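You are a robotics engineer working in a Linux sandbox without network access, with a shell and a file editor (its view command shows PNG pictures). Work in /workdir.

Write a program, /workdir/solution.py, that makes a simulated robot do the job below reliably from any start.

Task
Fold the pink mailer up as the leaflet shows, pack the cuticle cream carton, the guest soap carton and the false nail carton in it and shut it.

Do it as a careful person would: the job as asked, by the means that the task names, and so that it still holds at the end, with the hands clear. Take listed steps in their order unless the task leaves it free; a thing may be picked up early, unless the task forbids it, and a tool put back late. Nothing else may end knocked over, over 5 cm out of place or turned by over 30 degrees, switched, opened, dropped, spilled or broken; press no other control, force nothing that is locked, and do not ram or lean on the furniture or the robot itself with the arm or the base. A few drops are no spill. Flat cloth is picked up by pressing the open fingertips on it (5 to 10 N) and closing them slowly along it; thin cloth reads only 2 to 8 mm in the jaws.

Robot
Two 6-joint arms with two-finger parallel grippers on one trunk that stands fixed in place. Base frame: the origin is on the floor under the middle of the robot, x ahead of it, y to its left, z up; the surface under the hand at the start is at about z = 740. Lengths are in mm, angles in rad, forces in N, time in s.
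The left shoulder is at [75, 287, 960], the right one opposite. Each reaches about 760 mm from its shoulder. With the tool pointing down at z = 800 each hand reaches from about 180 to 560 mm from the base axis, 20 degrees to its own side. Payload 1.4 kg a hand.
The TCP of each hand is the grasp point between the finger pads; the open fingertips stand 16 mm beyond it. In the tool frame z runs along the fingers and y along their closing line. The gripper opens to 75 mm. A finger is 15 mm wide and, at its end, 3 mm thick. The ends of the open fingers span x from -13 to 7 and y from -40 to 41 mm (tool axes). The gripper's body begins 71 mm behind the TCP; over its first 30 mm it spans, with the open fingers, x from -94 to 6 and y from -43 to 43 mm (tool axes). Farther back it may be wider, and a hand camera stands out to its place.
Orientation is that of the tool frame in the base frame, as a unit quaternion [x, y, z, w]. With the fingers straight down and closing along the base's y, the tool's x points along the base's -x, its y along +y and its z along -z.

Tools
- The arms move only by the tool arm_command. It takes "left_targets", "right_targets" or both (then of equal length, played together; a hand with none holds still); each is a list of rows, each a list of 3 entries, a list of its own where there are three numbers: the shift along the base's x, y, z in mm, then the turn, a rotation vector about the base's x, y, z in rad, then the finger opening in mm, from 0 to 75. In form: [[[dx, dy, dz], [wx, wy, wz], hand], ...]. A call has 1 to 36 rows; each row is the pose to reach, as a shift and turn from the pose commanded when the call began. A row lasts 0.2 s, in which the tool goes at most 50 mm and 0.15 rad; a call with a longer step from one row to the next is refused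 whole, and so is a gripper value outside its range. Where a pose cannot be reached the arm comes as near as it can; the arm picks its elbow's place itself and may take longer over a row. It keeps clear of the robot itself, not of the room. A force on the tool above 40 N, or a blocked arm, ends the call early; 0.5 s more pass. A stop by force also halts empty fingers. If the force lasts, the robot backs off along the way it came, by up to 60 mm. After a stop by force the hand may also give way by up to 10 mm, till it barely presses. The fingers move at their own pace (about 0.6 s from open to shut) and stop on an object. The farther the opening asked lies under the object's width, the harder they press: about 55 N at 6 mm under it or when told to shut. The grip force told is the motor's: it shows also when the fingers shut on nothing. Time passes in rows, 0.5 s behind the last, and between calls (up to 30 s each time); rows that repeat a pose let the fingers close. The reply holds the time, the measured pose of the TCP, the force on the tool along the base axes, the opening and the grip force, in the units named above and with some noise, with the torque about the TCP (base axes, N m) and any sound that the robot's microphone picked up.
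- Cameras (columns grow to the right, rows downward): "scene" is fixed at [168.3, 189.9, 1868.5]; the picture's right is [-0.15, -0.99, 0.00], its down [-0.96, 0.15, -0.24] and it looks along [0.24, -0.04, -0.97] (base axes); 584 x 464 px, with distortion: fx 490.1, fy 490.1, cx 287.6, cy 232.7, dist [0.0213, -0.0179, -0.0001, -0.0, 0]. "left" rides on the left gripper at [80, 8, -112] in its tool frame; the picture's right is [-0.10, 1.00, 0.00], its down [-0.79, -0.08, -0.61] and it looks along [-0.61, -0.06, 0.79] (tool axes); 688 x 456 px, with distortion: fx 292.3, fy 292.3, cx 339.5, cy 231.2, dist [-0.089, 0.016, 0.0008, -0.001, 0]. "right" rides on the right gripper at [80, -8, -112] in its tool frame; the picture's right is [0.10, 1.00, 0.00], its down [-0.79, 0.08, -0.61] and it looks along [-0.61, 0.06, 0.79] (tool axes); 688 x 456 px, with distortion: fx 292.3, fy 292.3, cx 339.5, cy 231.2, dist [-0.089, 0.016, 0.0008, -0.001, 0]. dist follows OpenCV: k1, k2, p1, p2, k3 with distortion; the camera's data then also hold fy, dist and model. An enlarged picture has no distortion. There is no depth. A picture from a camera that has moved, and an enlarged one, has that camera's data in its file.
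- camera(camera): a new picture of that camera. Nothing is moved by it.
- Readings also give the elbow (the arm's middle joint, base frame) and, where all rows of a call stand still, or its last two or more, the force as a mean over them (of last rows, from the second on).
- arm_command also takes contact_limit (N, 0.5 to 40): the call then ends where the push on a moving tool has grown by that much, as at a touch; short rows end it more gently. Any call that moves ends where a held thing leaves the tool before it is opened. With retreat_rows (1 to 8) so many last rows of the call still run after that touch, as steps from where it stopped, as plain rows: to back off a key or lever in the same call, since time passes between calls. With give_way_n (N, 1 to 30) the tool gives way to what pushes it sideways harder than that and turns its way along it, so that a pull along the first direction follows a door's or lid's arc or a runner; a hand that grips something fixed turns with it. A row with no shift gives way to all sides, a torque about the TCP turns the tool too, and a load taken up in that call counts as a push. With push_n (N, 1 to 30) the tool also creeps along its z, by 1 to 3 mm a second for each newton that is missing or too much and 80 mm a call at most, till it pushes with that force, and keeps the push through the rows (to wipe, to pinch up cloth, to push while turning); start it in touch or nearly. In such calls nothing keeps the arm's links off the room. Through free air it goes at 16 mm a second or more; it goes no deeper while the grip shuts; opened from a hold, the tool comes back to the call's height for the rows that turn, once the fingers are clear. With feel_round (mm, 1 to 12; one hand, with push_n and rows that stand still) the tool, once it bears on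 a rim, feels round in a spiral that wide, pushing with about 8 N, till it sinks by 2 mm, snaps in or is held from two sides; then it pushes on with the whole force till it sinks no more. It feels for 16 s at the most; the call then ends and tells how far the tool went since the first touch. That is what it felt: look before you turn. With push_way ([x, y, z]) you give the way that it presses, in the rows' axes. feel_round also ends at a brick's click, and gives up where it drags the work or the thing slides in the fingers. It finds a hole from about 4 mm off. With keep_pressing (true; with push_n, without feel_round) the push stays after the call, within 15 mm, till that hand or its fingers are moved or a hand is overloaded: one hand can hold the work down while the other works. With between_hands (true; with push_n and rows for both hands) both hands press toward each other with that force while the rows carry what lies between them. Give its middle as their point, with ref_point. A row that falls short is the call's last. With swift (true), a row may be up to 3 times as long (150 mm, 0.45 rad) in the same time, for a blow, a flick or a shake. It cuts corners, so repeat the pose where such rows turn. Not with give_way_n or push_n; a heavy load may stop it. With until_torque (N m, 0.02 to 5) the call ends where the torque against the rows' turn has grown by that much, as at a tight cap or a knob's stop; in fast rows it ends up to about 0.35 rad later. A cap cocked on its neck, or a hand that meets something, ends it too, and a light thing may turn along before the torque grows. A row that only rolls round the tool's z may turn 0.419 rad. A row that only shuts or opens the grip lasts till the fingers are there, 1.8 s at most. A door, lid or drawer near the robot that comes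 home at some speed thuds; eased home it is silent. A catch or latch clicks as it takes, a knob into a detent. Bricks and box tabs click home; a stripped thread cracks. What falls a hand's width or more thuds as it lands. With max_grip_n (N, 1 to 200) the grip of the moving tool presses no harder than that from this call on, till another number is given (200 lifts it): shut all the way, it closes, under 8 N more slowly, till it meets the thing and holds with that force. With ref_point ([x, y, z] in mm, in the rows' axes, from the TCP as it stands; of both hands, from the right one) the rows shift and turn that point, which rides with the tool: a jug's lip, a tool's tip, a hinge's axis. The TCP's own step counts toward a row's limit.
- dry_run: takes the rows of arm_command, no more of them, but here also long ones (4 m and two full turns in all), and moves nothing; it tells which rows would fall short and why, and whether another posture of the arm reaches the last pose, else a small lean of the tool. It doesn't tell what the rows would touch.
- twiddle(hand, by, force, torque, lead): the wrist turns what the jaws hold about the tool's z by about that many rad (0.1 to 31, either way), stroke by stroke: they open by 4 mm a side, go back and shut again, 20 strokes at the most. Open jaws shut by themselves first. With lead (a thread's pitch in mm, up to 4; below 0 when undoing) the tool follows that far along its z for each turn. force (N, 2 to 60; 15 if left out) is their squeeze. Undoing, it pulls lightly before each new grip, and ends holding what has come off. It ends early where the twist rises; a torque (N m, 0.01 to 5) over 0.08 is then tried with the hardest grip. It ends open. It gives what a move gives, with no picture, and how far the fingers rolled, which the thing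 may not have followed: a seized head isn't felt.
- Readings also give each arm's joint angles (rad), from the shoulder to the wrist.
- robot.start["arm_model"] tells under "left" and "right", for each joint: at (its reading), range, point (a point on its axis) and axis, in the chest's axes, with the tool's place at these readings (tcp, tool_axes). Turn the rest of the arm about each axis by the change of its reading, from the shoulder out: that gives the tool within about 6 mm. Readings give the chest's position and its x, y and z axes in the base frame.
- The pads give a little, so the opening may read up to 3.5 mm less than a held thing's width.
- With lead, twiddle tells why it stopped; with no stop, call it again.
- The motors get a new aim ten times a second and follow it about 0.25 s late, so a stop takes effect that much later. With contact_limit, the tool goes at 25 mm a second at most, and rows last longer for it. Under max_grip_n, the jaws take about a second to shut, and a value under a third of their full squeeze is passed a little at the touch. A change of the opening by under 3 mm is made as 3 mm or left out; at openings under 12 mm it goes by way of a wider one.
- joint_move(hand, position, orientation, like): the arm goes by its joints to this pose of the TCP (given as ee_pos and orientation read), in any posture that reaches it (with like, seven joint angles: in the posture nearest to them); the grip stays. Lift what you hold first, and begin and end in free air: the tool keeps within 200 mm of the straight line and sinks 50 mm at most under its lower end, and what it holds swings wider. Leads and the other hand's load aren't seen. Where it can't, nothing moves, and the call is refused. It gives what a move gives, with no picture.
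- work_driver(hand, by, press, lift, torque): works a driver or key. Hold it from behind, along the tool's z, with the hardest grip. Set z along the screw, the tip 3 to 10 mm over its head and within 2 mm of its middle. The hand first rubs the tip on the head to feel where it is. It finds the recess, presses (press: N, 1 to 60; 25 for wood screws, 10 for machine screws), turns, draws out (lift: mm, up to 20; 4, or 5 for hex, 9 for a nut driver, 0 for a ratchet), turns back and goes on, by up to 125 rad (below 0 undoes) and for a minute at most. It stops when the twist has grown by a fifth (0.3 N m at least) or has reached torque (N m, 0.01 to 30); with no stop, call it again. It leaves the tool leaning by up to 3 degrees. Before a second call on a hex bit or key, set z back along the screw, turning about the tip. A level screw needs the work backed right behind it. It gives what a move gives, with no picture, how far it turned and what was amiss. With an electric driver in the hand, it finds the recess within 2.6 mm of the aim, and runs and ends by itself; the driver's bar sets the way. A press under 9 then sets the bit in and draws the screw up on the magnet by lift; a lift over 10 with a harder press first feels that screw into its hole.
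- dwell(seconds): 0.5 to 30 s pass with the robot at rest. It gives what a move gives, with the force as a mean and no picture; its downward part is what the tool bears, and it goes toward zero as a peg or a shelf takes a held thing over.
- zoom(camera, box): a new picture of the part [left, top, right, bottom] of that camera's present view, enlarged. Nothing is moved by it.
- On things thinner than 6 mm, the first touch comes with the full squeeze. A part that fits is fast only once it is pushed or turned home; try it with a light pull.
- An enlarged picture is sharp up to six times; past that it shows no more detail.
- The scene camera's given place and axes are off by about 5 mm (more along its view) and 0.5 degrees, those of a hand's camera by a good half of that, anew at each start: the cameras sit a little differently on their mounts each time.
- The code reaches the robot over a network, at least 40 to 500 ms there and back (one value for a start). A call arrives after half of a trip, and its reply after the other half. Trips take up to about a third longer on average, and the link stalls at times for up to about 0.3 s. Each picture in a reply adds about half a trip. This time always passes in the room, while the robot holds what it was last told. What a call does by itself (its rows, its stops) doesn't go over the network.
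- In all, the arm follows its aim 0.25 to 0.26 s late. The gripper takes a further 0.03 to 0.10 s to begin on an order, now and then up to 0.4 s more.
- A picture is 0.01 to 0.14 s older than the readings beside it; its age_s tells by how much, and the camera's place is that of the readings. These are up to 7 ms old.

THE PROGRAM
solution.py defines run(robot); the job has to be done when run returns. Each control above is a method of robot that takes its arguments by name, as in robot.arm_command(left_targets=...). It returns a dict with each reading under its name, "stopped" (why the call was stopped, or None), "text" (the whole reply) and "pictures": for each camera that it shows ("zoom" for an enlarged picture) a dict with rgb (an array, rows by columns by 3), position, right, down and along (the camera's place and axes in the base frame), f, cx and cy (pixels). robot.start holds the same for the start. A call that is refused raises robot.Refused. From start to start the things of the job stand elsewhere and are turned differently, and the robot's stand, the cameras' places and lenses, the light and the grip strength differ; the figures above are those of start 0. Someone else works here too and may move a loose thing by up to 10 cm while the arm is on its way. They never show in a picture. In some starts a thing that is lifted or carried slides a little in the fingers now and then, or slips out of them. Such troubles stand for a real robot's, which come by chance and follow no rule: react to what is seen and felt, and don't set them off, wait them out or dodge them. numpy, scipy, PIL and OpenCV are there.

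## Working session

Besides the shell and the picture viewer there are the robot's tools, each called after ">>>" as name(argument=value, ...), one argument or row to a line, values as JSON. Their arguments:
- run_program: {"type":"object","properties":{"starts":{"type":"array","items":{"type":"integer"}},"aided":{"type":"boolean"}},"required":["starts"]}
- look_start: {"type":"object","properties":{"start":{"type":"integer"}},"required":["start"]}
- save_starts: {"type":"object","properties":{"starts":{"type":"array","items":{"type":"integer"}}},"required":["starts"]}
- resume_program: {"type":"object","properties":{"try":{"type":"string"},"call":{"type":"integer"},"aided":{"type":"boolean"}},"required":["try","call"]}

Start 0 reads:
time_s: 0.0
left_ee_pos: [256.3, 97.7, 1011.1]
left_orientation: [0.004, 1.0, -0.003, 0.004]
left_contact_force: [0.4, -0.6, -0.2]
left_ft_torque: [0.02, -0.04, -0.01]
left_opening: 74.9
left_grasp_force: 0.0
left_joint angles: [0.7, 0.159, 0.0, 1.529, 1.447, 1.571, 0.693]
left_elbow: [107.1, 260.2, 1220.9]
right_ee_pos: [310.7, -124.3, 979.2]
right_orientation: [-0.004, 1.0, 0.004, 0.003]
right_contact_force: [-0.5, -0.2, 0.7]
right_ft_torque: [0.02, -0.03, -0.04]
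right_opening: 74.9
right_grasp_force: 0.1
right_joint angles: [0.538, 0.265, 0.0, 1.525, 1.34, 1.566, 0.527]
right_elbow: [137.0, -254.0, 1214.9]
chest position: [0.1, -0.2, 960.1]
chest axes: [[1.0, -0.0004, 0.0], [0.0004, 1.0, 0.0], [0.0, 0.0, 1.0]]
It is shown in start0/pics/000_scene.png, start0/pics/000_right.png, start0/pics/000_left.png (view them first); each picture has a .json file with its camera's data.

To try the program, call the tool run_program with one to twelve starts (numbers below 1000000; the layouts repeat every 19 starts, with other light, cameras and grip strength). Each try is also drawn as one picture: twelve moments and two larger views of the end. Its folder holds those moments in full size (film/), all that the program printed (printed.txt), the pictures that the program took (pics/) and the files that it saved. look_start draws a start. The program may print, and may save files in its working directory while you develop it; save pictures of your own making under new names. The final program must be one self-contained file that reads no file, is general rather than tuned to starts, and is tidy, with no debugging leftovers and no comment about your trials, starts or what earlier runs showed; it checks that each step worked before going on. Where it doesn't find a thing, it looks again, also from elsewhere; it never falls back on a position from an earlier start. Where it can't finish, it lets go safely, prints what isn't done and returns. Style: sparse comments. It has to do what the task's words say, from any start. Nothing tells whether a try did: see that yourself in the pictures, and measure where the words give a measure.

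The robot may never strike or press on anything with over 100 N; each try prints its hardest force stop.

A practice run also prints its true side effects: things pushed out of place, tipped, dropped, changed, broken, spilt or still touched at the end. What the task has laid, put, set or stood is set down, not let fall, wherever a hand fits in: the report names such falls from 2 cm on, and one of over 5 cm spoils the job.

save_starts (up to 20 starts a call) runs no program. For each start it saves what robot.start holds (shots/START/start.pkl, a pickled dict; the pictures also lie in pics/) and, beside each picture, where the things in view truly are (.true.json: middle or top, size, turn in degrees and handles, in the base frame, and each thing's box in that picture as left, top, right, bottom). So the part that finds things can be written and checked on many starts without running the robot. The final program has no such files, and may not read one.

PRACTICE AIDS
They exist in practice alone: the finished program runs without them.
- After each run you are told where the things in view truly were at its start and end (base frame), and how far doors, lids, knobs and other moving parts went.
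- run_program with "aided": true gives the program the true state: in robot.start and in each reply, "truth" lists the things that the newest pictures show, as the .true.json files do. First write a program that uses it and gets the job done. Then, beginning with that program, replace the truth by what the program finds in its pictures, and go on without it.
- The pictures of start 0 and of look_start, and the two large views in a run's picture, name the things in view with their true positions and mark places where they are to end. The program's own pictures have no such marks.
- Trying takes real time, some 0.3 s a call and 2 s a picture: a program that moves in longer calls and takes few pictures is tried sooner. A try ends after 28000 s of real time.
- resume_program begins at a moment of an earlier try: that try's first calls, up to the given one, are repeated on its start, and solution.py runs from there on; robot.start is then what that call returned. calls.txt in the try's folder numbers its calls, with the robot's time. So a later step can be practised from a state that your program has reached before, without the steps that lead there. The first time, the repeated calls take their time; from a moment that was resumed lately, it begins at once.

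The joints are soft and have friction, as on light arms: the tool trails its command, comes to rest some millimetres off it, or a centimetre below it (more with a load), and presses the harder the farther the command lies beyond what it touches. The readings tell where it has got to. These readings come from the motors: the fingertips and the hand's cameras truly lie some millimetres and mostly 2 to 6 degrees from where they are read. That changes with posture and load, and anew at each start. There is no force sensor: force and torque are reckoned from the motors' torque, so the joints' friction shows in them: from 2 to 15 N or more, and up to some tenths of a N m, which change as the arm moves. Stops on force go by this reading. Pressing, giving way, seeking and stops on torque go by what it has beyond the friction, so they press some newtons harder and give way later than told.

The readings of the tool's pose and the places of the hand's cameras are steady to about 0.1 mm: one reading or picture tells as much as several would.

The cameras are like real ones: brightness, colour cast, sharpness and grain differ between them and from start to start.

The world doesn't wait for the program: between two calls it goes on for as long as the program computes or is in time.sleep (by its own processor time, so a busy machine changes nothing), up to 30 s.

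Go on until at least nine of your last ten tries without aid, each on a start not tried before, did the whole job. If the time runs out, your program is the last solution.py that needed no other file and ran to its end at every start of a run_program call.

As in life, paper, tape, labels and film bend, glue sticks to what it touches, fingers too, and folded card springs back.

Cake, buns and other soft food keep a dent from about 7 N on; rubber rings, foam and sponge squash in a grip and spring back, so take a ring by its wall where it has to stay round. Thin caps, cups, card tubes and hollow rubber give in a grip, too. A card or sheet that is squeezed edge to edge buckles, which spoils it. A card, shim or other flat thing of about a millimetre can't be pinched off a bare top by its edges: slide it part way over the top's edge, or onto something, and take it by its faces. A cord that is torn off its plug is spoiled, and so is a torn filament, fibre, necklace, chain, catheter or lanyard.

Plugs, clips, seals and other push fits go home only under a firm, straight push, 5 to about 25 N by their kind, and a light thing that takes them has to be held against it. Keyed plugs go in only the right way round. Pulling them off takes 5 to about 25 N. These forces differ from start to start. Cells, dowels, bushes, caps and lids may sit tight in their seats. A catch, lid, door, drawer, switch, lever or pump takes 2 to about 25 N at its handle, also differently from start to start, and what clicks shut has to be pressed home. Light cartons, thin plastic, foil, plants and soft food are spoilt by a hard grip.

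```bash
cd /workdir; ls -laR . | head -50; cat start0/pics/*.json; nproc; free -g; python3 -V
```

```text
.:
total 16
drwxr-xr-x  4 agent agent 4096 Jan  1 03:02 .
drwxr-xr-x 22 root  root  4096 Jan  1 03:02 ..
drwxr-xr-x  2 agent agent 4096 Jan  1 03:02 pics
drwxr-xr-x  3 agent agent 4096 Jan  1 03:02 start0

./pics:
total 8
drwxr-xr-x 2 agent agent 4096 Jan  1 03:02 .
drwxr-xr-x 4 agent agent 4096 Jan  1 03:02 ..

./start0:
total 12
drwxr-xr-x 3 agent agent 4096 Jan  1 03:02 .
drwxr-xr-x 4 agent agent 4096 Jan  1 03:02 ..
drwxr-xr-x 2 agent agent 4096 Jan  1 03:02 pics

./start0/pics:
total 1220
drwxr-xr-x 2 agent agent   4096 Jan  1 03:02 .
drwxr-xr-x 3 agent agent   4096 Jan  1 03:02 ..
-rw-r--r-- 1 agent agent    273 Jan  1  1970 000_left.json
-rw-r--r-- 1 agent agent 426736 Jan  1  1970 000_left.png
-rw-r--r-- 1 agent agent    271 Jan  1  1970 000_right.json
-rw-r--r-- 1 agent agent 408200 Jan  1  1970 000_right.png
-rw-r--r-- 1 agent agent    273 Jan  1  1970 000_scene.json
-rw-r--r-- 1 agent agent 388693 Jan  1  1970 000_scene.png
{"position": [174.7, 107.4, 1121.2], "right": [0.1076, 0.9942, -0.0043], "down": [0.7817, -0.0819, 0.6183], "along": [0.6143, -0.0698, -0.786], "f": 292.3, "cx": 339.5, "cy": 231.2, "fy": 292.3, "dist": [-0.089, 0.016, 0.0008, -0.001, 0], "model": "radial", "age_s": 0.078}{"position": [230.1, -134.3, 1090.0], "right": [-0.105, 0.9944, 0.0075], "down": [0.7829, 0.078, 0.6172], "along": [0.6132, 0.0706, -0.7868], "f": 292.3, "cx": 339.5, "cy": 231.2, "fy": 292.3, "dist": [-0.089, 0.016, 0.0008, -0.001, 0], "model": "radial", "age_s": 0.076}{"position": [168.3, 189.9, 1868.5], "right": [-0.151, -0.9885, 0.0], "down": [-0.9593, 0.1465, -0.2413], "along": [0.2385, -0.0364, -0.9705], "f": 490.1, "cx": 287.6, "cy": 232.7, "fy": 490.1, "dist":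 [0.0213, -0.0179, -0.0001, -0.0, 0], "model": "radial", "age_s": 0.063}2
               total        used        free      shared  buff/cache   available
Mem:               3           0           3           0           0           3
Swap:              0           0           0
Python 3.13.15
```

View /workdir/start0/pics/000_scene.png

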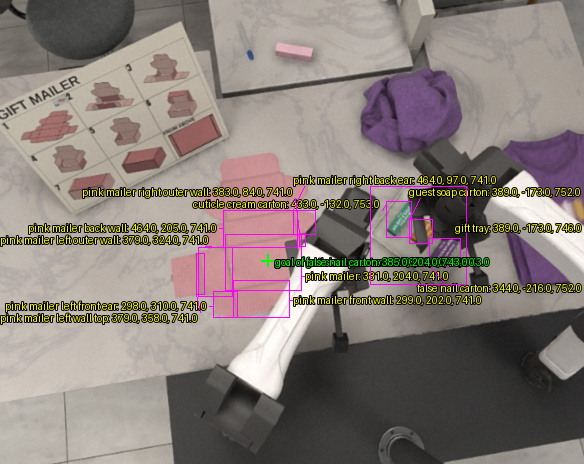

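View /workdir/start0/pics/000_right.png

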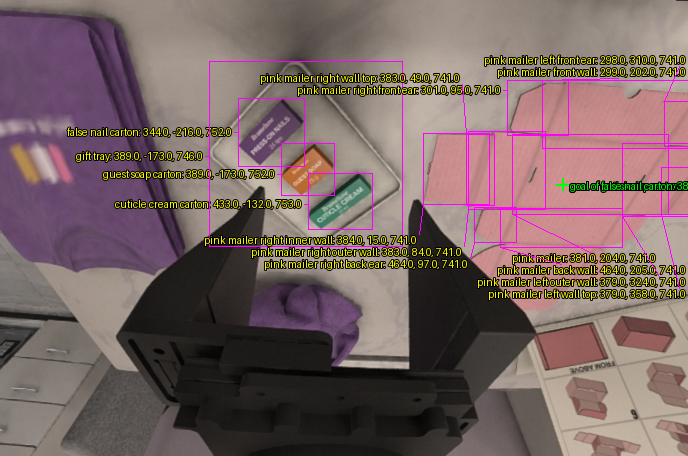

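View /workdir/start0/pics/000_left.png

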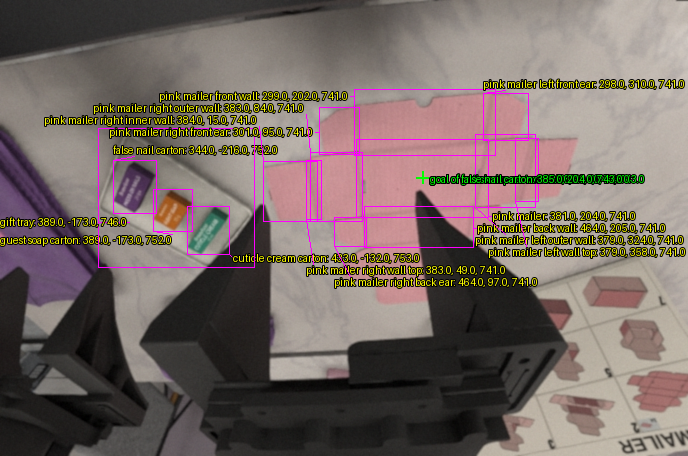

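>>> save_starts(
  starts=[0,1,2,3,4,5,6,7,8,9,10,11,12,13,14,15,16,17,18],
)

```text
shots/0: start.pkl, pics/000_scene.true.json, pics/000_right.true.json, pics/000_left.true.json
shots/1: start.pkl, pics/000_scene.true.json, pics/000_right.true.json, pics/000_left.true.json
shots/2: start.pkl, pics/000_scene.true.json, pics/000_right.true.json, pics/000_left.true.json
shots/3: start.pkl, pics/000_scene.true.json, pics/000_right.true.json, pics/000_left.true.json
shots/4: start.pkl, pics/000_scene.true.json, pics/000_right.true.json, pics/000_left.true.json
shots/5: start.pkl, pics/000_scene.true.json, pics/000_right.true.json, pics/000_left.true.json
shots/6: start.pkl, pics/000_scene.true.json, pics/000_right.true.json, pics/000_left.true.json
shots/7: start.pkl, pics/000_scene.true.json, pics/000_right.true.json, pics/000_left.true.json
shots/8: start.pkl, pics/000_scene.true.json, pics/000_right.true.json, pics/000_left.true.json
shots/9: start.pkl, pics/000_scene.true.json, pics/000_right.true.json, pics/000_left.true.json
shots/10: start.pkl, pics/000_scene.true.json, pics/000_right.true.json, pics/000_left.true.json
shots/11: start.pkl, pics/000_scene.true.json, pics/000_right.true.json, pics/000_left.true.json
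shots/12: start.pkl, pics/000_scene.true.json, pics/000_right.true.json, pics/000_left.true.json
shots/13: start.pkl, pics/000_scene.true.json, pics/000_right.true.json, pics/000_left.true.json
shots/14: start.pkl, pics/000_scene.true.json, pics/000_right.true.json, pics/000_left.true.json
shots/15: start.pkl, pics/000_scene.true.json, pics/000_right.true.json, pics/000_left.true.json
shots/16: start.pkl, pics/000_scene.true.json, pics/000_right.true.json, pics/000_left.true.json
shots/17: start.pkl, pics/000_scene.true.json, pics/000_right.true.json, pics/000_left.true.json
shots/18: start.pkl, pics/000_scene.true.json, pics/000_right.true.json, pics/000_left.true.json
```

```bash
cd /workdir; cat shots/0/pics/000_scene.true.json; echo; python3 -c "
import pickle
d=pickle.load(open('shots/0/start.pkl','rb'))
for k,v in d.items():
    if k=='pictures':
        for c,p in v.items(): print(c,{a:(b if a!='rgb' else b.shape) for a,b in p.items()})
    else: print(k,v)
"; pip list 2>/dev/null
```

```text
{"time_s": 0.0, "things": [{"name": "pink mailer", "centre": [381.0, 204.0, 741.0], "size": [176.0, 103.0, 3.0], "yaw": -89.0, "tilt": 0, "foot_top_z": [740.0, 743.0], "box": [225, 234, 301, 290]}, {"name": "cuticle cream carton", "centre": [433.0, -132.0, 753.0], "size": [90.0, 26.0, 18.0], "yaw": 134.0, "tilt": 0, "foot_top_z": [744.0, 762.0], "box": [386, 201, 411, 237]}, {"name": "pink mailer", "top": [385.0, 204.0, 743.0], "size": [132.0, 76.0], "yaw": -89.0}, {"name": "guest soap carton", "centre": [389.0, -173.0, 752.0], "size": [56.0, 36.0, 17.0], "yaw": 134.0, "tilt": 0, "foot_top_z": [744.0, 761.0], "box": [409, 219, 432, 243]}, {"name": "false nail carton", "centre": [344.0, -216.0, 752.0], "size": [75.0, 34.0, 16.0], "yaw": 134.0, "tilt": 0, "foot_top_z": [744.0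, 760.0], "box": [429, 238, 460, 266]}, {"name": "gift tray", "centre": [389.0, -173.0, 746.0], "size": [160.0, 200.0, 12.0], "yaw": 134.0, "tilt": 0, "foot_top_z": [740.0, 752.0], "box": [370, 186, 466, 284]}, {"name": "pink mailer right front ear", "centre": [301.0, 95.0, 741.0], "handles": [[305.0, 78.0, 741.0]], "moves": "turns", "axis": [-1.0, -0.01, 0.0], "pivot": [299.0, 118.0, 741.0], "now": -0.0, "shut_open": [90.0, 0.0]}, {"name": "pink mailer right inner wall", "centre": [384.0, 15.0, 741.0], "handles": [[384.0, -9.0, 741.0]], "moves": "turns", "axis": [-1.0, -0.01, 0.0], "pivot": [384.0, 46.0, 741.0], "now": -0.0, "shut_open": [90.0, 0.0]}, {"name": "pink mailer front wall", "centre": [299.0, 202.0, 741.0], "moves": "turns", "axis": [-0.01, 1.0, 0.0], "pivot": [330.0, 203.0, 741.0], "now": 0.0, "shut_open": [90.0, 0.0], "box": [233, 280, 289, 317]}, {"name": "pink mailer right outer wall", "centre": [383.0, 84.0, 741.0], "moves": "turns", "axis": [-1.0, -0.01, 0.0], "pivot": [383.0, 115.0, 741.0], "now": -0.0, "shut_open": [90.0, 0.0], "box": [299, 233, 305, 246]}, {"name": "pink mailer right wall top", "centre": [383.0, 49.0, 741.0], "moves": "turns", "axis": [-1.0, -0.01, 0.0], "pivot": [383.0, 52.0, 741.0], "now": -0.0, "shut_open": [90.0, 0.0]}, {"name": "pink mailer right back ear", "centre": [464.0, 97.0, 741.0], "handles": [[461.0, 80.0, 741.0]], "moves": "turns", "axis": [-1.0, -0.01, 0.0], "pivot": [466.0, 120.0, 741.0], "now": 0.0, "shut_open": [90.0, 0.0], "box": [293, 210, 315, 234]}, {"name": "pink mailer left front ear", "centre": [298.0, 310.0, 741.0], "handles": [[302.0, 327.0, 741.0]], "moves": "turns", "axis": [1.0, 0.01, 0.0], "pivot": [296.0, 287.0, 741.0], "now": -0.0, "shut_open": [90.0, 0.0], "box": [213, 291, 237, 317]}, {"name": "pink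 mailer back wall", "centre": [464.0, 205.0, 741.0], "moves": "turns", "axis": [0.01, -1.0, 0.0], "pivot": [433.0, 204.0, 741.0], "now": -0.0, "shut_open": [90.0, 0.0], "box": [223, 210, 297, 247]}, {"name": "pink mailer left outer wall", "centre": [379.0, 324.0, 741.0], "moves": "turns", "axis": [1.0, 0.01, 0.0], "pivot": [380.0, 292.0, 741.0], "now": -0.0, "shut_open": [90.0, 0.0], "box": [198, 247, 232, 296]}, {"name": "pink mailer left wall top", "centre": [379.0, 358.0, 741.0], "moves": "turns", "axis": [1.0, 0.01, 0.0], "pivot": [379.0, 355.0, 741.0], "now": -0.0, "shut_open": [90.0, 0.0], "box": [196, 253, 204, 294]}]}
stopped None
text time_s: 0.0
left_ee_pos: [256.3, 97.7, 1011.1]
left_orientation: [0.004, 1.0, -0.003, 0.004]
left_contact_force: [0.4, -0.6, -0.2]
left_ft_torque: [0.02, -0.04, -0.01]
left_opening: 74.9
left_grasp_force: 0.0
left_joint angles: [0.7, 0.159, 0.0, 1.529, 1.447, 1.571, 0.693]
left_elbow: [107.1, 260.2, 1220.9]
right_ee_pos: [310.7, -124.3, 979.2]
right_orientation: [-0.004, 1.0, 0.004, 0.003]
right_contact_force: [-0.5, -0.2, 0.7]
right_ft_torque: [0.02, -0.03, -0.04]
right_opening: 74.9
right_grasp_force: 0.1
right_joint angles: [0.538, 0.265, 0.0, 1.525, 1.34, 1.566, 0.527]
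right_elbow: [137.0, -254.0, 1214.9]
chest position: [0.1, -0.2, 960.1]
chest axes: [[1.0, -0.0004, 0.0], [0.0004, 1.0, 0.0], [0.0, 0.0, 1.0]]
time_s 0.0
left_ee_pos [256.3, 97.7, 1011.1]
left_orientation [0.004, 1.0, -0.003, 0.004]
left_contact_force [0.4, -0.6, -0.2]
left_ft_torque [0.02, -0.04, -0.01]
left_opening 74.9
left_grasp_force 0.0
left_joint angles [0.7, 0.159, 0.0, 1.529, 1.447, 1.571, 0.693]
left_elbow [107.1, 260.2, 1220.9]
right_ee_pos [310.7, -124.3, 979.2]
right_orientation [-0.004, 1.0, 0.004, 0.003]
right_contact_force [-0.5, -0.2, 0.7]
right_ft_torque [0.02, -0.03, -0.04]
right_opening 74.9
right_grasp_force 0.1
right_joint angles [0.538, 0.265, 0.0, 1.525, 1.34, 1.566, 0.527]
right_elbow [137.0, -254.0, 1214.9]
chest position [0.1, -0.2, 960.1]
chest axes [[1.0, -0.0004, 0.0], [0.0004, 1.0, 0.0], [0.0, 0.0, 1.0]]
scene {'position': array([ 168.3,  189.9, 1868.5]), 'right': array([-0.151 , -0.9885,  0.    ]), 'down': array([-0.9593,  0.1465, -0.2413]), 'along': array([ 0.2385, -0.0364, -0.9705]), 'f': 490.1, 'cx': 287.6, 'cy': 232.7, 'fy': 490.1, 'dist': array([ 0.0213, -0.0179, -0.0001, -0.    ,  0.    ]), 'model': 'radial', 'age_s': 0.063, 'rgb': (464, 584, 3)}
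right {'position': array([ 230.1, -134.3, 1090. ]), 'right': array([-0.105 ,  0.9944,  0.0075]), 'down': array([0.7829, 0.078 , 0.6172]), 'along': array([ 0.6132,  0.0706, -0.7868]), 'f': 292.3, 'cx': 339.5, 'cy': 231.2, 'fy': 292.3, 'dist': array([-0.089 ,  0.016 ,  0.0008, -0.001 ,  0.    ]), 'model': 'radial', 'age_s': 0.076, 'rgb': (456, 688, 3)}
left {'position': array([ 174.7,  107.4, 1121.2]), 'right': array([ 0.1076,  0.9942, -0.0043]), 'down': array([ 0.7817, -0.0819,  0.6183]), 'along': array([ 0.6143, -0.0698, -0.786 ]), 'f': 292.3, 'cx': 339.5, 'cy': 231.2, 'fy': 292.3, 'dist': array([-0.089 ,  0.016 ,  0.0008, -0.001 ,  0.    ]), 'model': 'radial', 'age_s': 0.078, 'rgb': (456, 688, 3)}
arm_model {'left': {'at': [0.70075, 0.15952, 0.0, 1.52821, 1.44601, 1.57149, 0.69255], 'range': [[-2.58309, 3.01942], [-1.53589, 2.05949], [0.0, 0.0], [0.03491, 3.05433], [-1.53589, 1.53589], [0.03491, 3.10669], [-2.05949, 2.05949]], 'point': [[60.0, 300.0, -40.9], [75.3, 287.1, 0.0], [75.3, 287.1, 0.0], [107.3, 260.1, 260.6], [298.7, 98.6, 291.7], [329.3, 72.8, 218.0], [299.3, 98.1, 182.4]], 'axis': [[0.0, 0.0, -1.0], [0.6448, 0.7644, 0.0], [0.0, 0.0, 0.0], [0.6448, 0.7644, 0.0], [0.6448, 0.7644, 0.0], [0.7643, -0.6448, 0.0078], [-0.0064, 0.0046, 1.0]], 'slides': [False, False, False, False, False, False, False], 'tcp': [256.2, 97.9, 51.1], 'tool_axes': [[-0.9999, 0.0082, -0.0064], [0.0082, 1.0, -0.0045], [0.0064, -0.0046, -1.0]]}, 'right': {'at': [0.53704, 0.26564, 0.0, 1.52612, 1.34129, 1.56591, 0.52796], 'range': [[-2.58309, 3.01942], [-1.53589, 2.05949], [0.0, 0.0], [0.03491, 3.05433], [-1.53589, 1.53589], [0.03491, 3.10669], [-2.05949, 2.05949]], 'point': [[60.0, -300.0, -40.9], [77.2, -289.7, 0.0], [77.2, -289.7, 0.0], [136.7, -254.3, 254.7], [353.4, -125.3, 259.6], [387.9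, -104.8, 185.9], [354.1, -124.7, 150.3]], 'axis': [[0.0, 0.0, 1.0], [-0.5116, 0.8592, 0.0], [0.0, 0.0, 0.0], [-0.5116, 0.8592, 0.0], [-0.5116, 0.8592, 0.0], [-0.8592, -0.5116, -0.0086], [0.0049, 0.0087, -1.0]], 'slides': [False, False, False, False, False, False, False], 'tcp': [310.8, -123.9, 19.1], 'tool_axes': [[-0.9999, -0.0091, -0.005], [-0.0092, 0.9999, 0.0086], [0.0049, 0.0087, -1.0]]}}
```

```bash
cd /workdir; mkdir -p tmp; python3 -c "
import pickle,cv2,numpy as np
ims=[]
for s in range(19):
    d=pickle.load(open(f'shots/{s}/start.pkl','rb'))
    im=np.ascontiguousarray(d['pictures']['scene']['rgb'][:,:,::-1])
    print(im.shape)
    im=cv2.resize(im,(584,464))
    cv2.putText(im,str(s),(10,30),0,1,(0,255,0),2)
    ims.append(im)
ims.append(ims[0]*0);ims.append(ims[0]*0)
for k in range(0,19,6):
    b=(ims[k:k+6]+[ims[0]*0]*6)[:6]
    cv2.imwrite(f'tmp/sc{k//6}.png',np.vstack([np.hstack(b[:3]),np.hstack(b[3:])]))
"
```

```text
(464, 584, 3)
(464, 584, 3)
(464, 584, 3)
(464, 584, 3)
(464, 584, 3)
(464, 584, 3)
(464, 584, 3)
(464, 584, 3)
(464, 584, 3)
(464, 584, 3)
(464, 584, 3)
(464, 584, 3)
(464, 584, 3)
(464, 584, 3)
(464, 584, 3)
(464, 584, 3)
(464, 584, 3)
(464, 584, 3)
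(464, 584, 3)
```

View /workdir/tmp/sc0.png

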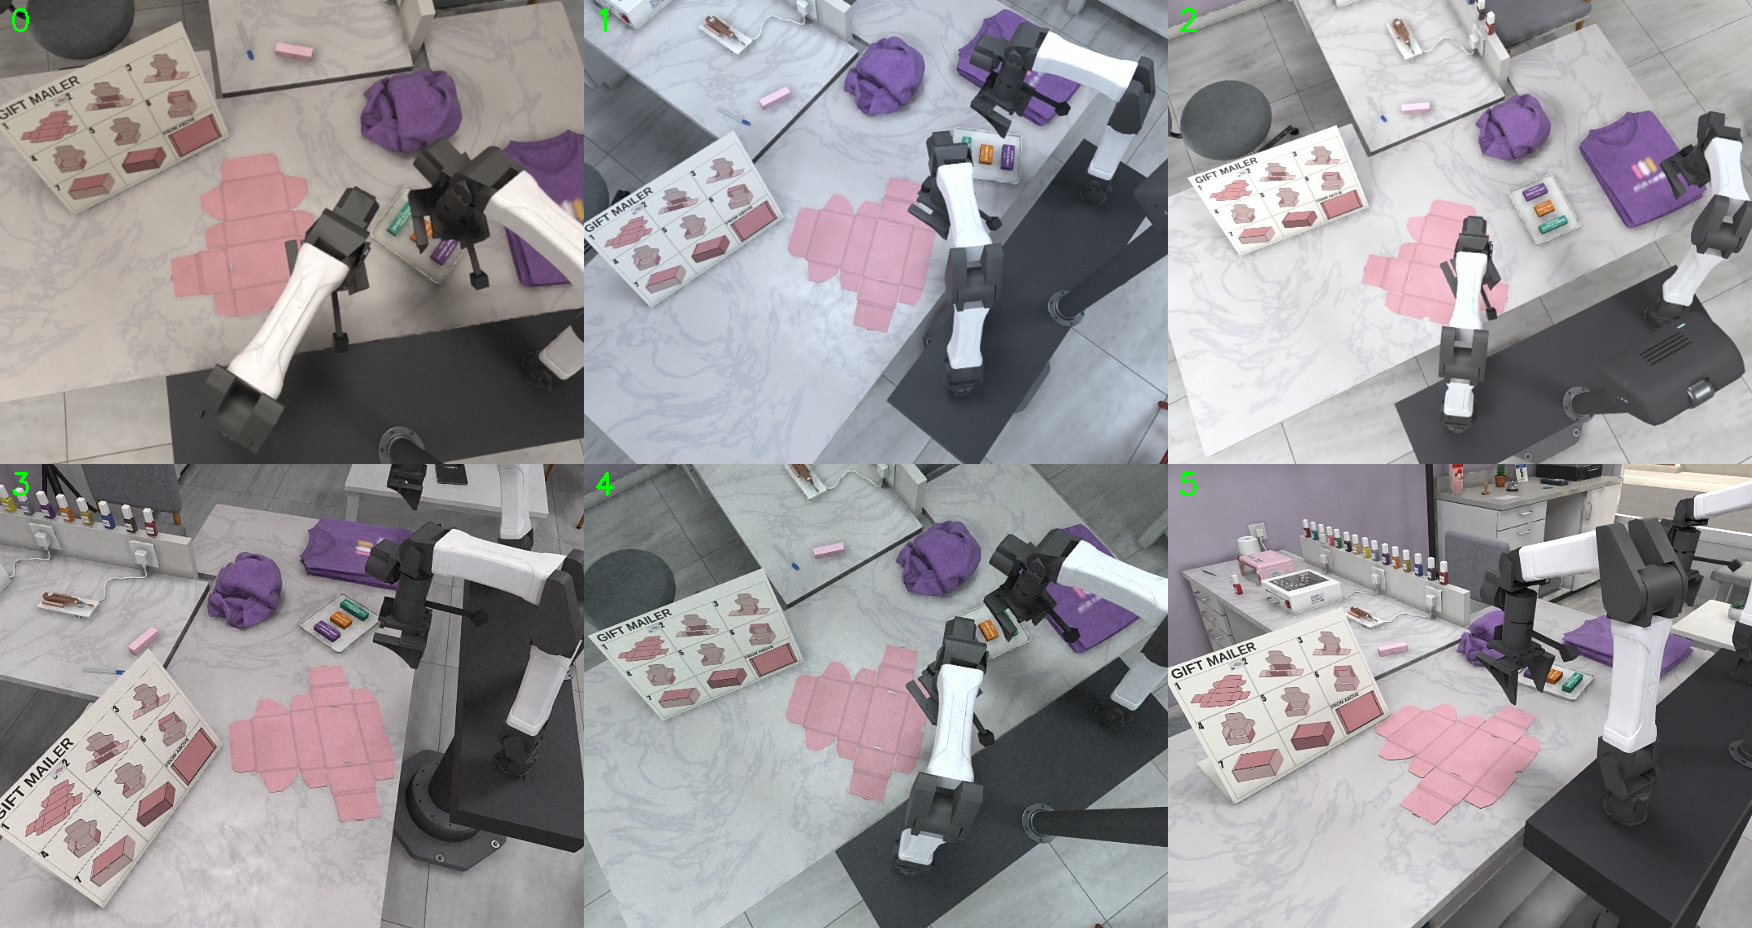

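View /workdir/tmp/sc1.png

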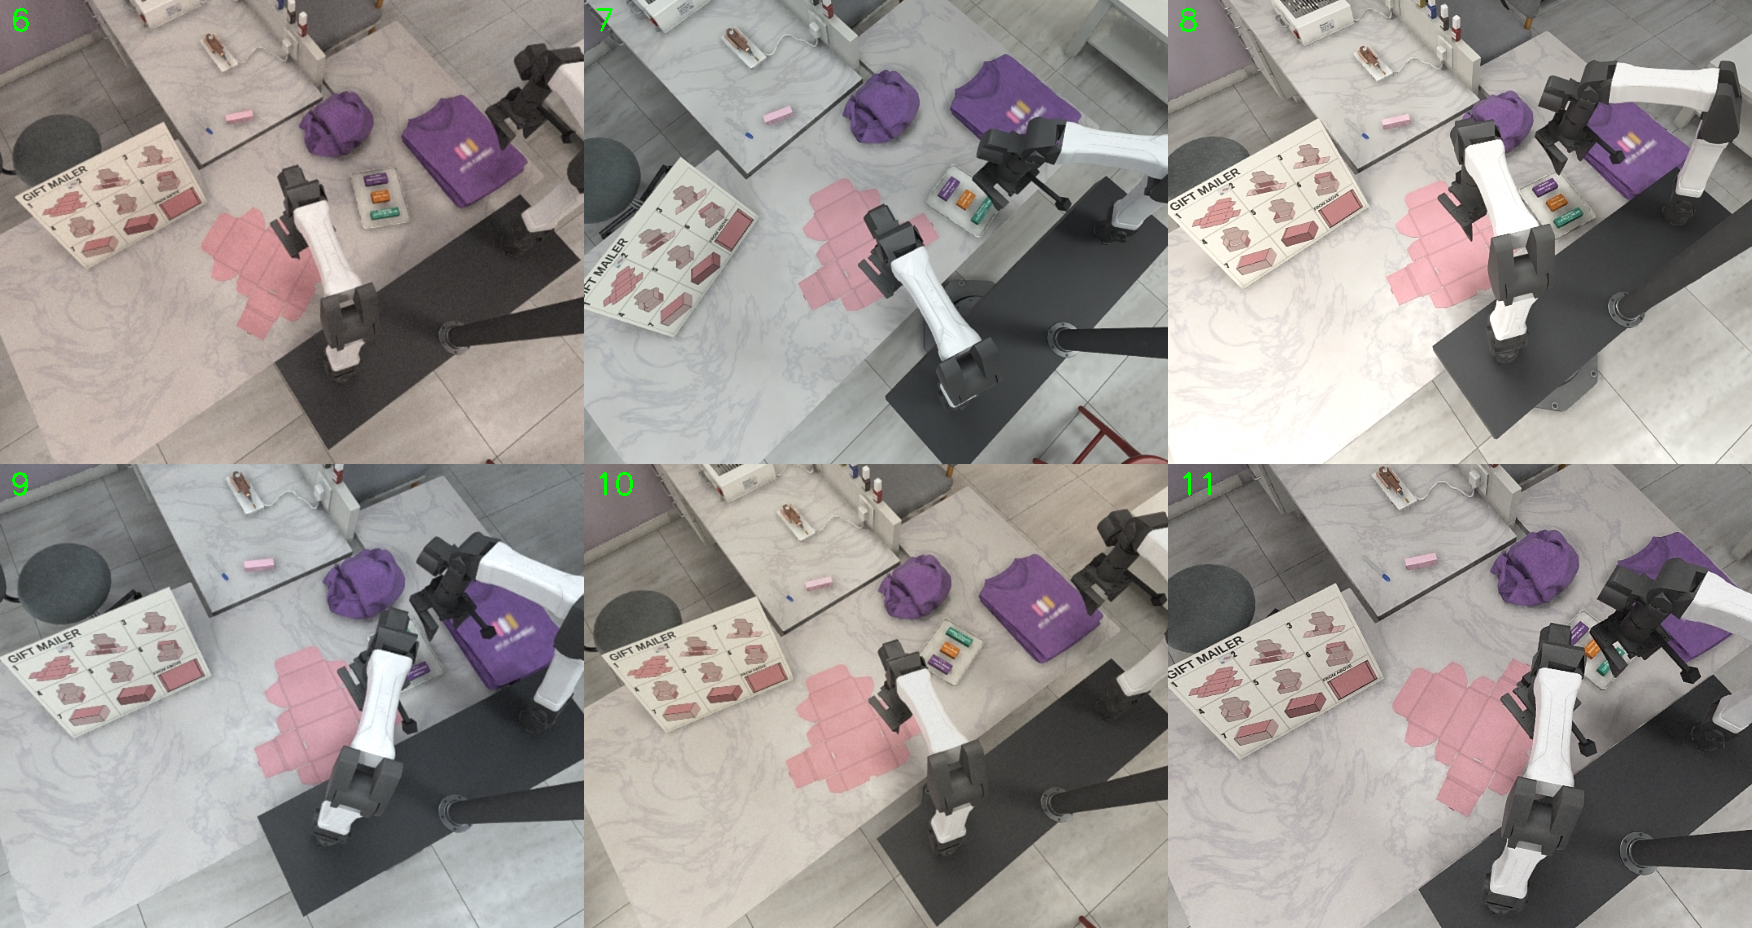

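View /workdir/tmp/sc2.png

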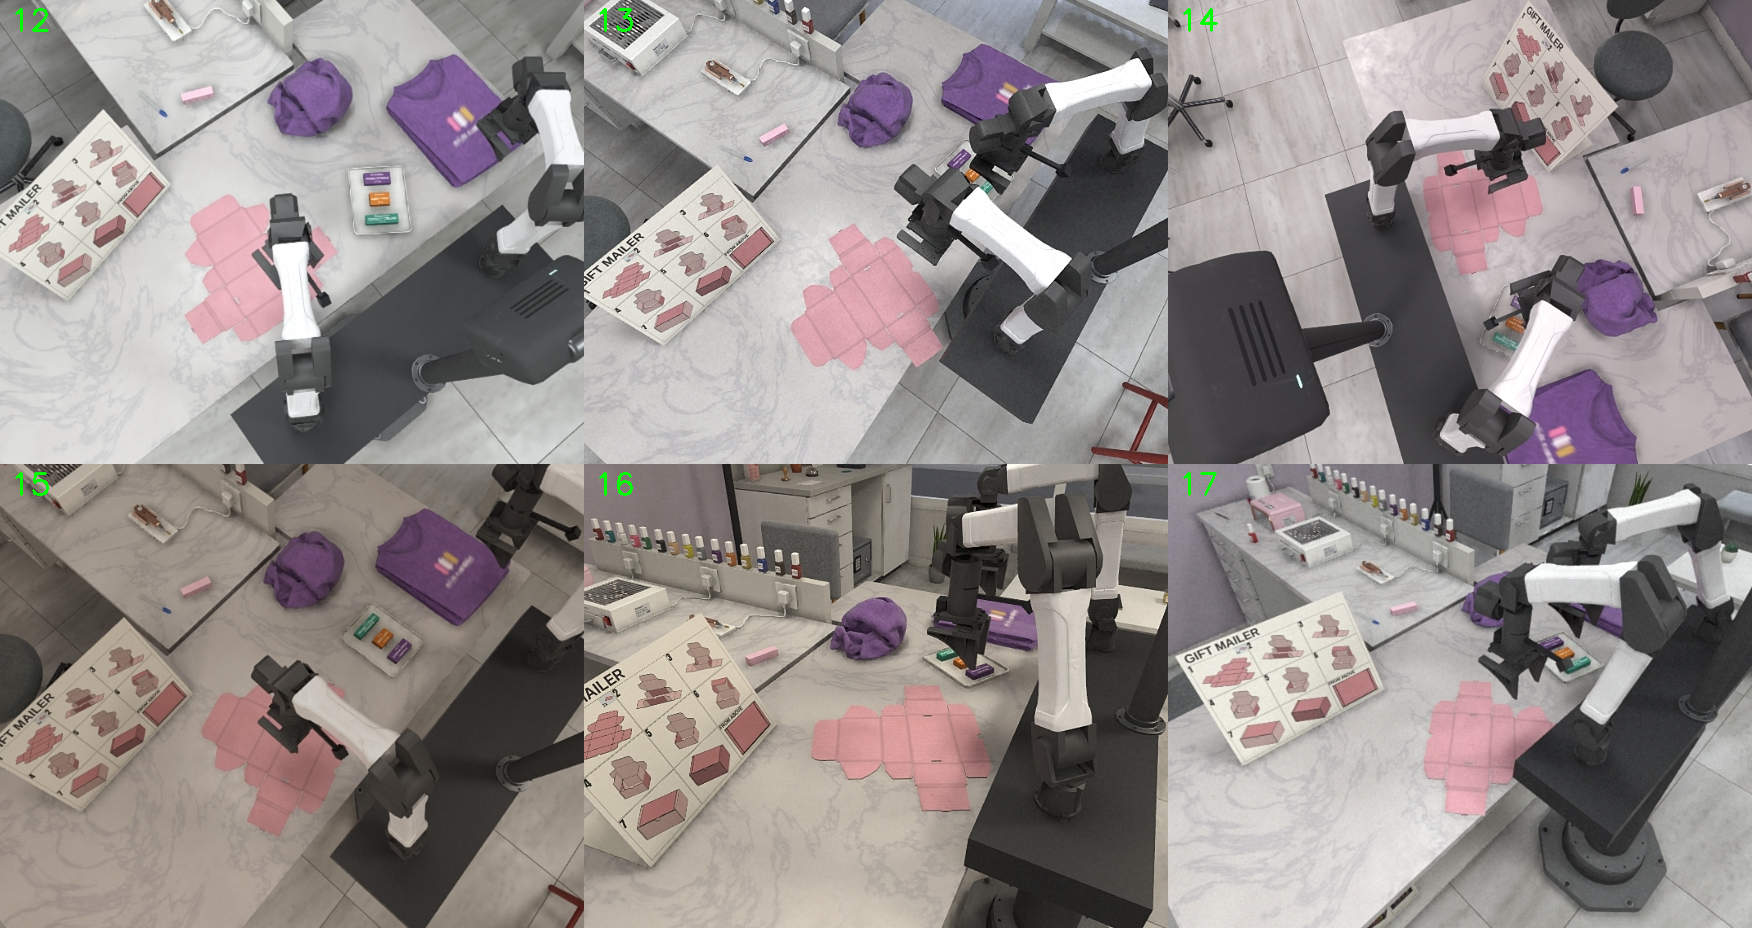

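```bash
cd /workdir; python3 -c "
import json,pickle
for s in range(19):
    T={}
    for c in ['scene','left','right']:
        for t in json.load(open(f'shots/{s}/pics/000_{c}.true.json'))['things']:
            if 'top' in t: continue
            T[t['name']]=t
    d=pickle.load(open(f'shots/{s}/start.pkl','rb'))
    print(s,d['left_ee_pos'],d['right_ee_pos'],d['chest position'],d['pictures']['scene']['position'],d['pictures']['scene']['f'],d['pictures']['left']['f'])
    for n in T:
        if 'size' in T[n]: print('    ',n,T[n]['centre'],T[n]['size'],T[n]['yaw'])
    print('    ',[n.replace('pink mailer ','') for n in T if 'size' not in T[n]])
"
```

```text
0 [256.3, 97.7, 1011.1] [310.7, -124.3, 979.2] [0.1, -0.2, 960.1] [ 168.3  189.9 1868.5] 490.1 292.3
     pink mailer [381.0, 204.0, 741.0] [176.0, 103.0, 3.0] -89.0
     cuticle cream carton [433.0, -132.0, 753.0] [90.0, 26.0, 18.0] 134.0
     guest soap carton [389.0, -173.0, 752.0] [56.0, 36.0, 17.0] 134.0
     false nail carton [344.0, -216.0, 752.0] [75.0, 34.0, 16.0] 134.0
     gift tray [389.0, -173.0, 746.0] [160.0, 200.0, 12.0] 134.0
     ['right front ear', 'right inner wall', 'front wall', 'right outer wall', 'right wall top', 'right back ear', 'left front ear', 'back wall', 'left outer wall', 'left wall top']
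1 [273.8, 23.4, 980.9] [313.7, -240.3, 1029.2] [0.2, -0.0, 960.0] [ 121.5  545.9 2207.1] 568.4 292.3
     pink mailer [401.0, 115.0, 741.0] [176.0, 103.0, 3.0] -65.0
     cuticle cream carton [411.0, -260.0, 753.0] [90.0, 26.0, 18.0] 120.0
     guest soap carton [359.0, -290.0, 752.0] [56.0, 36.0, 17.0] 120.0
     false nail carton [305.0, -320.0, 752.0] [75.0, 34.0, 16.0] 120.0
     gift tray [359.0, -290.0, 746.0] [160.0, 200.0, 12.0] 120.0
     ['front wall', 'right front ear', 'left front ear', 'right outer wall', 'right wall top', 'left outer wall', 'right inner wall', 'left wall top', 'back wall', 'right back ear']
2 [312.7, 119.0, 953.7] [321.2, -529.8, 953.5] [0.2, 0.0, 960.0] [  55.1  302.3 2297.4] 526.0 292.3
     pink mailer [436.0, 195.0, 741.0] [176.0, 103.0, 3.0] -128.0
     cuticle cream carton [444.0, -216.0, 753.0] [90.0, 26.0, 18.0] -91.0
     guest soap carton [504.0, -217.0, 752.0] [56.0, 36.0, 17.0] -91.0
     false nail carton [566.0, -218.0, 752.0] [75.0, 34.0, 16.0] -91.0
     folded purple t-shirt [512.0, -558.0, 749.0] [286.0, 372.0, 20.0] -91.0
     ['right front ear', 'right outer wall', 'right wall top', 'right inner wall', 'right back ear', 'front wall', 'back wall', 'right lid wing', 'left front ear']
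3 [293.9, 162.1, 994.7] [353.3, -489.8, 953.3] [-0.0, -0.0, 960.1] [ 393.6  883.8 1721.8] 471.9 292.3
     pink mailer [420.0, 247.0, 741.0] [176.0, 103.0, 3.0] -68.0
     cuticle cream carton [464.0, -187.0, 753.0] [90.0, 26.0, 18.0] -30.0
     guest soap carton [494.0, -135.0, 752.0] [56.0, 36.0, 17.0] -30.0
     false nail carton [524.0, -81.0, 752.0] [75.0, 34.0, 16.0] -30.0
     folded purple t-shirt [512.0, -458.0, 749.0] [286.0, 372.0, 20.0] -91.0
     ['front wall', 'right front ear', 'left front ear', 'right outer wall', 'right wall top', 'left outer wall', 'right inner wall', 'back wall', 'left wall top']
4 [266.9, 57.2, 993.0] [338.4, -203.5, 976.2] [-0.0, -0.1, 960.0] [ 180.5  323.8 1880.1] 420.0 292.3
     pink mailer [378.0, 148.0, 741.0] [176.0, 103.0, 3.0] -47.0
     cuticle cream carton [421.0, -310.0, 753.0] [90.0, 26.0, 18.0] -9.0
     guest soap carton [430.0, -250.0, 752.0] [56.0, 36.0, 17.0] -9.0
     false nail carton [440.0, -189.0, 752.0] [75.0, 34.0, 16.0] -9.0
     gift tray [430.0, -250.0, 746.0] [160.0, 200.0, 12.0] -9.0
     ['front wall', 'left front ear', 'right front ear', 'left outer wall', 'right outer wall', 'left wall top', 'right wall top', 'back wall', 'left inner wall', 'right inner wall']
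5 [317.7, 237.6, 952.6] [281.5, -431.6, 952.4] [-0.3, -0.0, 960.1] [-120.2  856.4 1434. ] 448.1 292.3
     pink mailer [423.0, 272.0, 741.0] [176.0, 103.0, 3.0] -80.0
     cuticle cream carton [436.0, -146.0, 753.0] [90.0, 26.0, 18.0] -80.0
     guest soap carton [495.0, -135.0, 752.0] [56.0, 36.0, 17.0] -80.0
     false nail carton [556.0, -124.0, 752.0] [75.0, 34.0, 16.0] -80.0
     folded purple t-shirt [462.0, -458.0, 749.0] [286.0, 372.0, 20.0] -91.0
     ['front wall', 'right front ear', 'left front ear', 'right outer wall', 'left outer wall', 'right wall top', 'back wall', 'left wall top', 'right inner wall']
6 [338.3, 207.2, 987.7] [282.3, -425.9, 1001.3] [0.2, 0.0, 960.0] [ 139.4  416.3 1949.1] 399.6 292.3
     pink mailer [379.0, 259.0, 741.0] [176.0, 103.0, 3.0] -62.0
     cuticle cream carton [352.0, -106.0, 753.0] [90.0, 26.0, 18.0] -114.0
     guest soap carton [407.0, -130.0, 752.0] [56.0, 36.0, 17.0] -114.0
     false nail carton [463.0, -155.0, 752.0] [75.0, 34.0, 16.0] -114.0
     folded purple t-shirt [412.0, -458.0, 749.0] [286.0, 372.0, 20.0] -91.0
     ['front wall', 'right front ear', 'right outer wall', 'left front ear', 'right wall top', 'back wall', 'left outer wall', 'right back ear', 'right inner wall']
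7 [335.9, 211.2, 983.4] [309.3, -129.3, 984.9] [0.0, -0.0, 960.0] [ 300.9  335.  1929.5] 398.8 292.3
     pink mailer [463.0, 207.0, 741.0] [176.0, 103.0, 3.0] -104.0
     cuticle cream carton [336.0, -147.0, 753.0] [90.0, 26.0, 18.0] -79.0
     guest soap carton [395.0, -136.0, 752.0] [56.0, 36.0, 17.0] -79.0
     false nail carton [456.0, -124.0, 752.0] [75.0, 34.0, 16.0] -79.0
     gift tray [395.0, -136.0, 746.0] [160.0, 200.0, 12.0] -79.0
     ['front wall', 'right front ear', 'left front ear', 'right outer wall', 'right wall top', 'right inner wall', 'left outer wall', 'back wall', 'left wall top', 'right back ear']
8 [275.5, 191.2, 1024.9] [313.1, -116.4, 976.4] [-0.1, 0.2, 959.9] [  -5.4  497.  1827.6] 406.1 292.3
     pink mailer [336.0, 212.0, 741.0] [176.0, 103.0, 3.0] -100.0
     cuticle cream carton [249.0, -123.0, 753.0] [90.0, 26.0, 18.0] -97.0
     guest soap carton [309.0, -131.0, 752.0] [56.0, 36.0, 17.0] -97.0
     false nail carton [370.0, -139.0, 752.0] [75.0, 34.0, 16.0] -97.0
     gift tray [309.0, -131.0, 746.0] [160.0, 200.0, 12.0] -97.0
     ['right inner wall', 'front wall', 'right wall top', 'right front ear', 'right outer wall', 'left front ear', 'back wall', 'right back ear', 'left outer wall', 'left wall top']
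9 [261.3, 81.8, 1002.9] [351.9, -180.2, 954.1] [-0.1, 0.1, 959.9] [ 104.   386.2 1903.6] 419.9 292.3
     pink mailer [278.0, 152.0, 741.0] [176.0, 103.0, 3.0] -94.0
     cuticle cream carton [451.0, -162.0, 753.0] [90.0, 26.0, 18.0] 88.0
     guest soap carton [391.0, -160.0, 752.0] [56.0, 36.0, 17.0] 88.0
     false nail carton [329.0, -158.0, 752.0] [75.0, 34.0, 16.0] 88.0
     gift tray [391.0, -160.0, 746.0] [160.0, 200.0, 12.0] 88.0
     ['right outer wall', 'right front ear', 'right wall top', 'right inner wall', 'right back ear', 'front wall', 'back wall', 'right lid wing', 'lid', 'left front ear']
10 [341.9, 198.6, 953.9] [289.7, -412.2, 1004.2] [0.1, 0.1, 960.0] [ 166.4  452.  1930.2] 395.2 292.3
     pink mailer [415.0, 318.0, 741.0] [176.0, 103.0, 3.0] -101.0
     cuticle cream carton [513.0, -167.0, 753.0] [90.0, 26.0, 18.0] 19.0
     guest soap carton [493.0, -111.0, 752.0] [56.0, 36.0, 17.0] 19.0
     false nail carton [473.0, -52.0, 752.0] [75.0, 34.0, 16.0] 19.0
     folded purple t-shirt [462.0, -458.0, 749.0] [286.0, 372.0, 20.0] -91.0
     ['right front ear', 'right outer wall', 'right wall top', 'right inner wall', 'right back ear', 'front wall', 'back wall', 'right lid wing', 'left front ear']
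11 [271.4, 26.2, 988.1] [277.3, -186.0, 1020.0] [0.0, 0.0, 960.1] [ 173.9  340.8 1883.6] 450.7 292.3
     pink mailer [369.0, 80.0, 741.0] [176.0, 103.0, 3.0] -63.0
     cuticle cream carton [347.0, -306.0, 753.0] [90.0, 26.0, 18.0] -79.0
     guest soap carton [406.0, -294.0, 752.0] [56.0, 36.0, 17.0] -79.0
     false nail carton [467.0, -282.0, 752.0] [75.0, 34.0, 16.0] -79.0
     gift tray [406.0, -294.0, 746.0] [160.0, 200.0, 12.0] -79.0
     ['front wall', 'left front ear', 'right front ear', 'left outer wall', 'right outer wall', 'left wall top', 'right wall top', 'back wall', 'left inner wall', 'left back ear']
12 [309.9, 127.8, 987.7] [249.4, -472.9, 991.5] [-0.0, -0.1, 960.0] [ 101.5  323.  2237.9] 563.5 292.3
     pink mailer [391.0, 178.0, 741.0] [176.0, 103.0, 3.0] -92.0
     cuticle cream carton [335.0, -192.0, 753.0] [90.0, 26.0, 18.0] -124.0
     guest soap carton [385.0, -225.0, 752.0] [56.0, 36.0, 17.0] -124.0
     false nail carton [437.0, -260.0, 752.0] [75.0, 34.0, 16.0] -124.0
     folded purple t-shirt [462.0, -558.0, 749.0] [286.0, 372.0, 20.0] -91.0
     ['right front ear', 'front wall', 'right outer wall', 'right wall top', 'right inner wall', 'left front ear', 'right back ear', 'back wall', 'left outer wall']
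13 [302.5, 254.2, 1027.3] [272.4, -10.3, 983.9] [-0.1, 0.0, 960.1] [ 268.8  579.7 1912.3] 416.2 292.3
     pink mailer [387.0, 356.0, 741.0] [176.0, 103.0, 3.0] -20.0
     cuticle cream carton [310.0, -102.0, 753.0] [90.0, 26.0, 18.0] -99.0
     guest soap carton [370.0, -112.0, 752.0] [56.0, 36.0, 17.0] -99.0
     false nail carton [431.0, -122.0, 752.0] [75.0, 34.0, 16.0] -99.0
     gift tray [370.0, -112.0, 746.0] [160.0, 200.0, 12.0] -99.0
     ['front wall', 'left front ear', 'left outer wall', 'right front ear', 'left wall top', 'left inner wall', 'right outer wall', 'back wall', 'left back ear', 'right wall top']
14 [375.8, 279.4, 953.6] [327.0, -74.7, 954.3] [0.1, 0.1, 960.1] [ 178.6  -31.8 1847.8] 343.1 292.3
     pink mailer [307.0, 283.0, 741.0] [176.0, 103.0, 3.0] -99.0
     cuticle cream carton [293.0, -170.0, 753.0] [90.0, 26.0, 18.0] -46.0
     guest soap carton [336.0, -128.0, 752.0] [56.0, 36.0, 17.0] -46.0
     false nail carton [381.0, -85.0, 752.0] [75.0, 34.0, 16.0] -46.0
     gift tray [336.0, -128.0, 746.0] [160.0, 200.0, 12.0] -46.0
     ['back wall', 'lid', 'left back ear', 'right back ear', 'left outer wall', 'left lid wing', 'right outer wall', 'right lid wing', 'front wall', 'left wall top']
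15 [369.2, 278.1, 953.1] [283.6, -425.3, 984.7] [0.0, 0.1, 960.0] [ 232.3  498.7 1935.5] 446.6 292.3
     pink mailer [390.0, 280.0, 741.0] [176.0, 103.0, 3.0] -74.0
     cuticle cream carton [486.0, -141.0, 753.0] [90.0, 26.0, 18.0] 90.0
     guest soap carton [426.0, -141.0, 752.0] [56.0, 36.0, 17.0] 90.0
     false nail carton [364.0, -140.0, 752.0] [75.0, 34.0, 16.0] 90.0
     folded purple t-shirt [456.0, -462.0, 769.0] [286.0, 372.0, 20.0] -89.0
     ['front wall', 'back wall', 'left outer wall', 'left front ear', 'right outer wall', 'right front ear', 'left back ear', 'left wall top', 'right back ear', 'right wall top']
16 [271.1, 43.9, 952.7] [321.1, -230.1, 989.9] [0.0, 0.2, 960.1] [  71.   908.  1426.1] 469.2 292.3
     pink mailer [344.0, 99.0, 741.0] [176.0, 103.0, 3.0] -61.0
     cuticle cream carton [436.0, -283.0, 753.0] [90.0, 26.0, 18.0] 60.0
     guest soap carton [384.0, -253.0, 752.0] [56.0, 36.0, 17.0] 60.0
     false nail carton [330.0, -221.0, 752.0] [75.0, 34.0, 16.0] 60.0
     gift tray [384.0, -253.0, 746.0] [160.0, 200.0, 12.0] 60.0
     ['front wall', 'right front ear', 'left front ear', 'right outer wall', 'left outer wall', 'back wall', 'right wall top', 'left wall top', 'right back ear', 'left back ear']
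17 [240.9, 316.3, 953.3] [271.7, 27.7, 954.6] [0.0, -0.0, 960.0] [-134.6  896.4 1603.8] 419.4 292.3
     pink mailer [337.0, 390.0, 741.0] [176.0, 103.0, 3.0] 131.0
     cuticle cream carton [304.0, -43.0, 753.0] [90.0, 26.0, 18.0] -104.0
     guest soap carton [362.0, -58.0, 752.0] [56.0, 36.0, 17.0] -104.0
     false nail carton [422.0, -73.0, 752.0] [75.0, 34.0, 16.0] -104.0
     gift tray [362.0, -58.0, 746.0] [160.0, 200.0, 12.0] -104.0
     ['back wall', 'lid', 'right lid wing', 'right back ear', 'left lid wing', 'left back ear', 'tuck flap', 'right outer wall', 'left outer wall', 'right wall top']
18 [345.4, 195.4, 953.5] [324.4, -85.3, 954.0] [0.2, -0.1, 960.0] [  -4.3  654.2 2176.5] 569.0 292.3
     pink mailer [365.0, 193.0, 741.0] [176.0, 103.0, 3.0] -61.0
     cuticle cream carton [364.0, -79.0, 753.0] [90.0, 26.0, 18.0] 92.0
     guest soap carton [304.0, -81.0, 752.0] [56.0, 36.0, 17.0] 92.0
     false nail carton [242.0, -83.0, 752.0] [75.0, 34.0, 16.0] 92.0
     gift tray [304.0, -81.0, 746.0] [160.0, 200.0, 12.0] 92.0
     ['front wall', 'back wall', 'left outer wall', 'left front ear', 'left back ear', 'right outer wall', 'left wall top', 'right front ear', 'right back ear', 'right wall top']
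```

```bash
cd /workdir; cat > solution.py <<'EOF'
import json, pickle, numpy as np, cv2
def run(robot):
    def save(n,p): cv2.imwrite(n+'.png',np.ascontiguousarray(p['rgb'][:,:,::-1]))
    T={}
    def add(r):
        for t in r.get('truth',[]) if isinstance(r.get('truth'),list) else []:
            T[t['name']+('_top' if 'top' in t else '')]=t
    print(type(robot.start.get('truth')), str(robot.start.get('truth'))[:500])
    print([a for a in dir(robot) if not a.startswith('_')])
    r=robot.zoom(camera='scene',box=[0,20,240,220]); save('leaf',r['pictures']['zoom'])
    print({k:v for k,v in r['pictures']['zoom'].items() if k!='rgb'}, r['pictures']['zoom']['rgb'].shape)
    for i,b in enumerate([[10,60,140,160],[80,35,210,135],[30,120,160,220],[110,90,240,190]]):
        r=robot.zoom(camera='scene',box=b); save('leaf%d'%i,r['pictures']['zoom'])
    rows=[[[ -5*i,40*i,0],[0,0,0],75] for i in range(1,11)]
    r=robot.arm_command(left_targets=rows); print(r['text']); print(r.keys())
    r=robot.zoom(camera='scene',box=[150,140,390,330]); save('blank',r['pictures']['zoom']); add(r)
    for b in [[160,230,260,330],[280,220,380,320],[190,140,320,240]]:
        r=robot.zoom(camera='scene',box=b); save('blank%d'%b[0],r['pictures']['zoom']); add(r)
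    print(json.dumps(T,indent=0).replace('\n',''))
EOF
```

```text
(no output)
```

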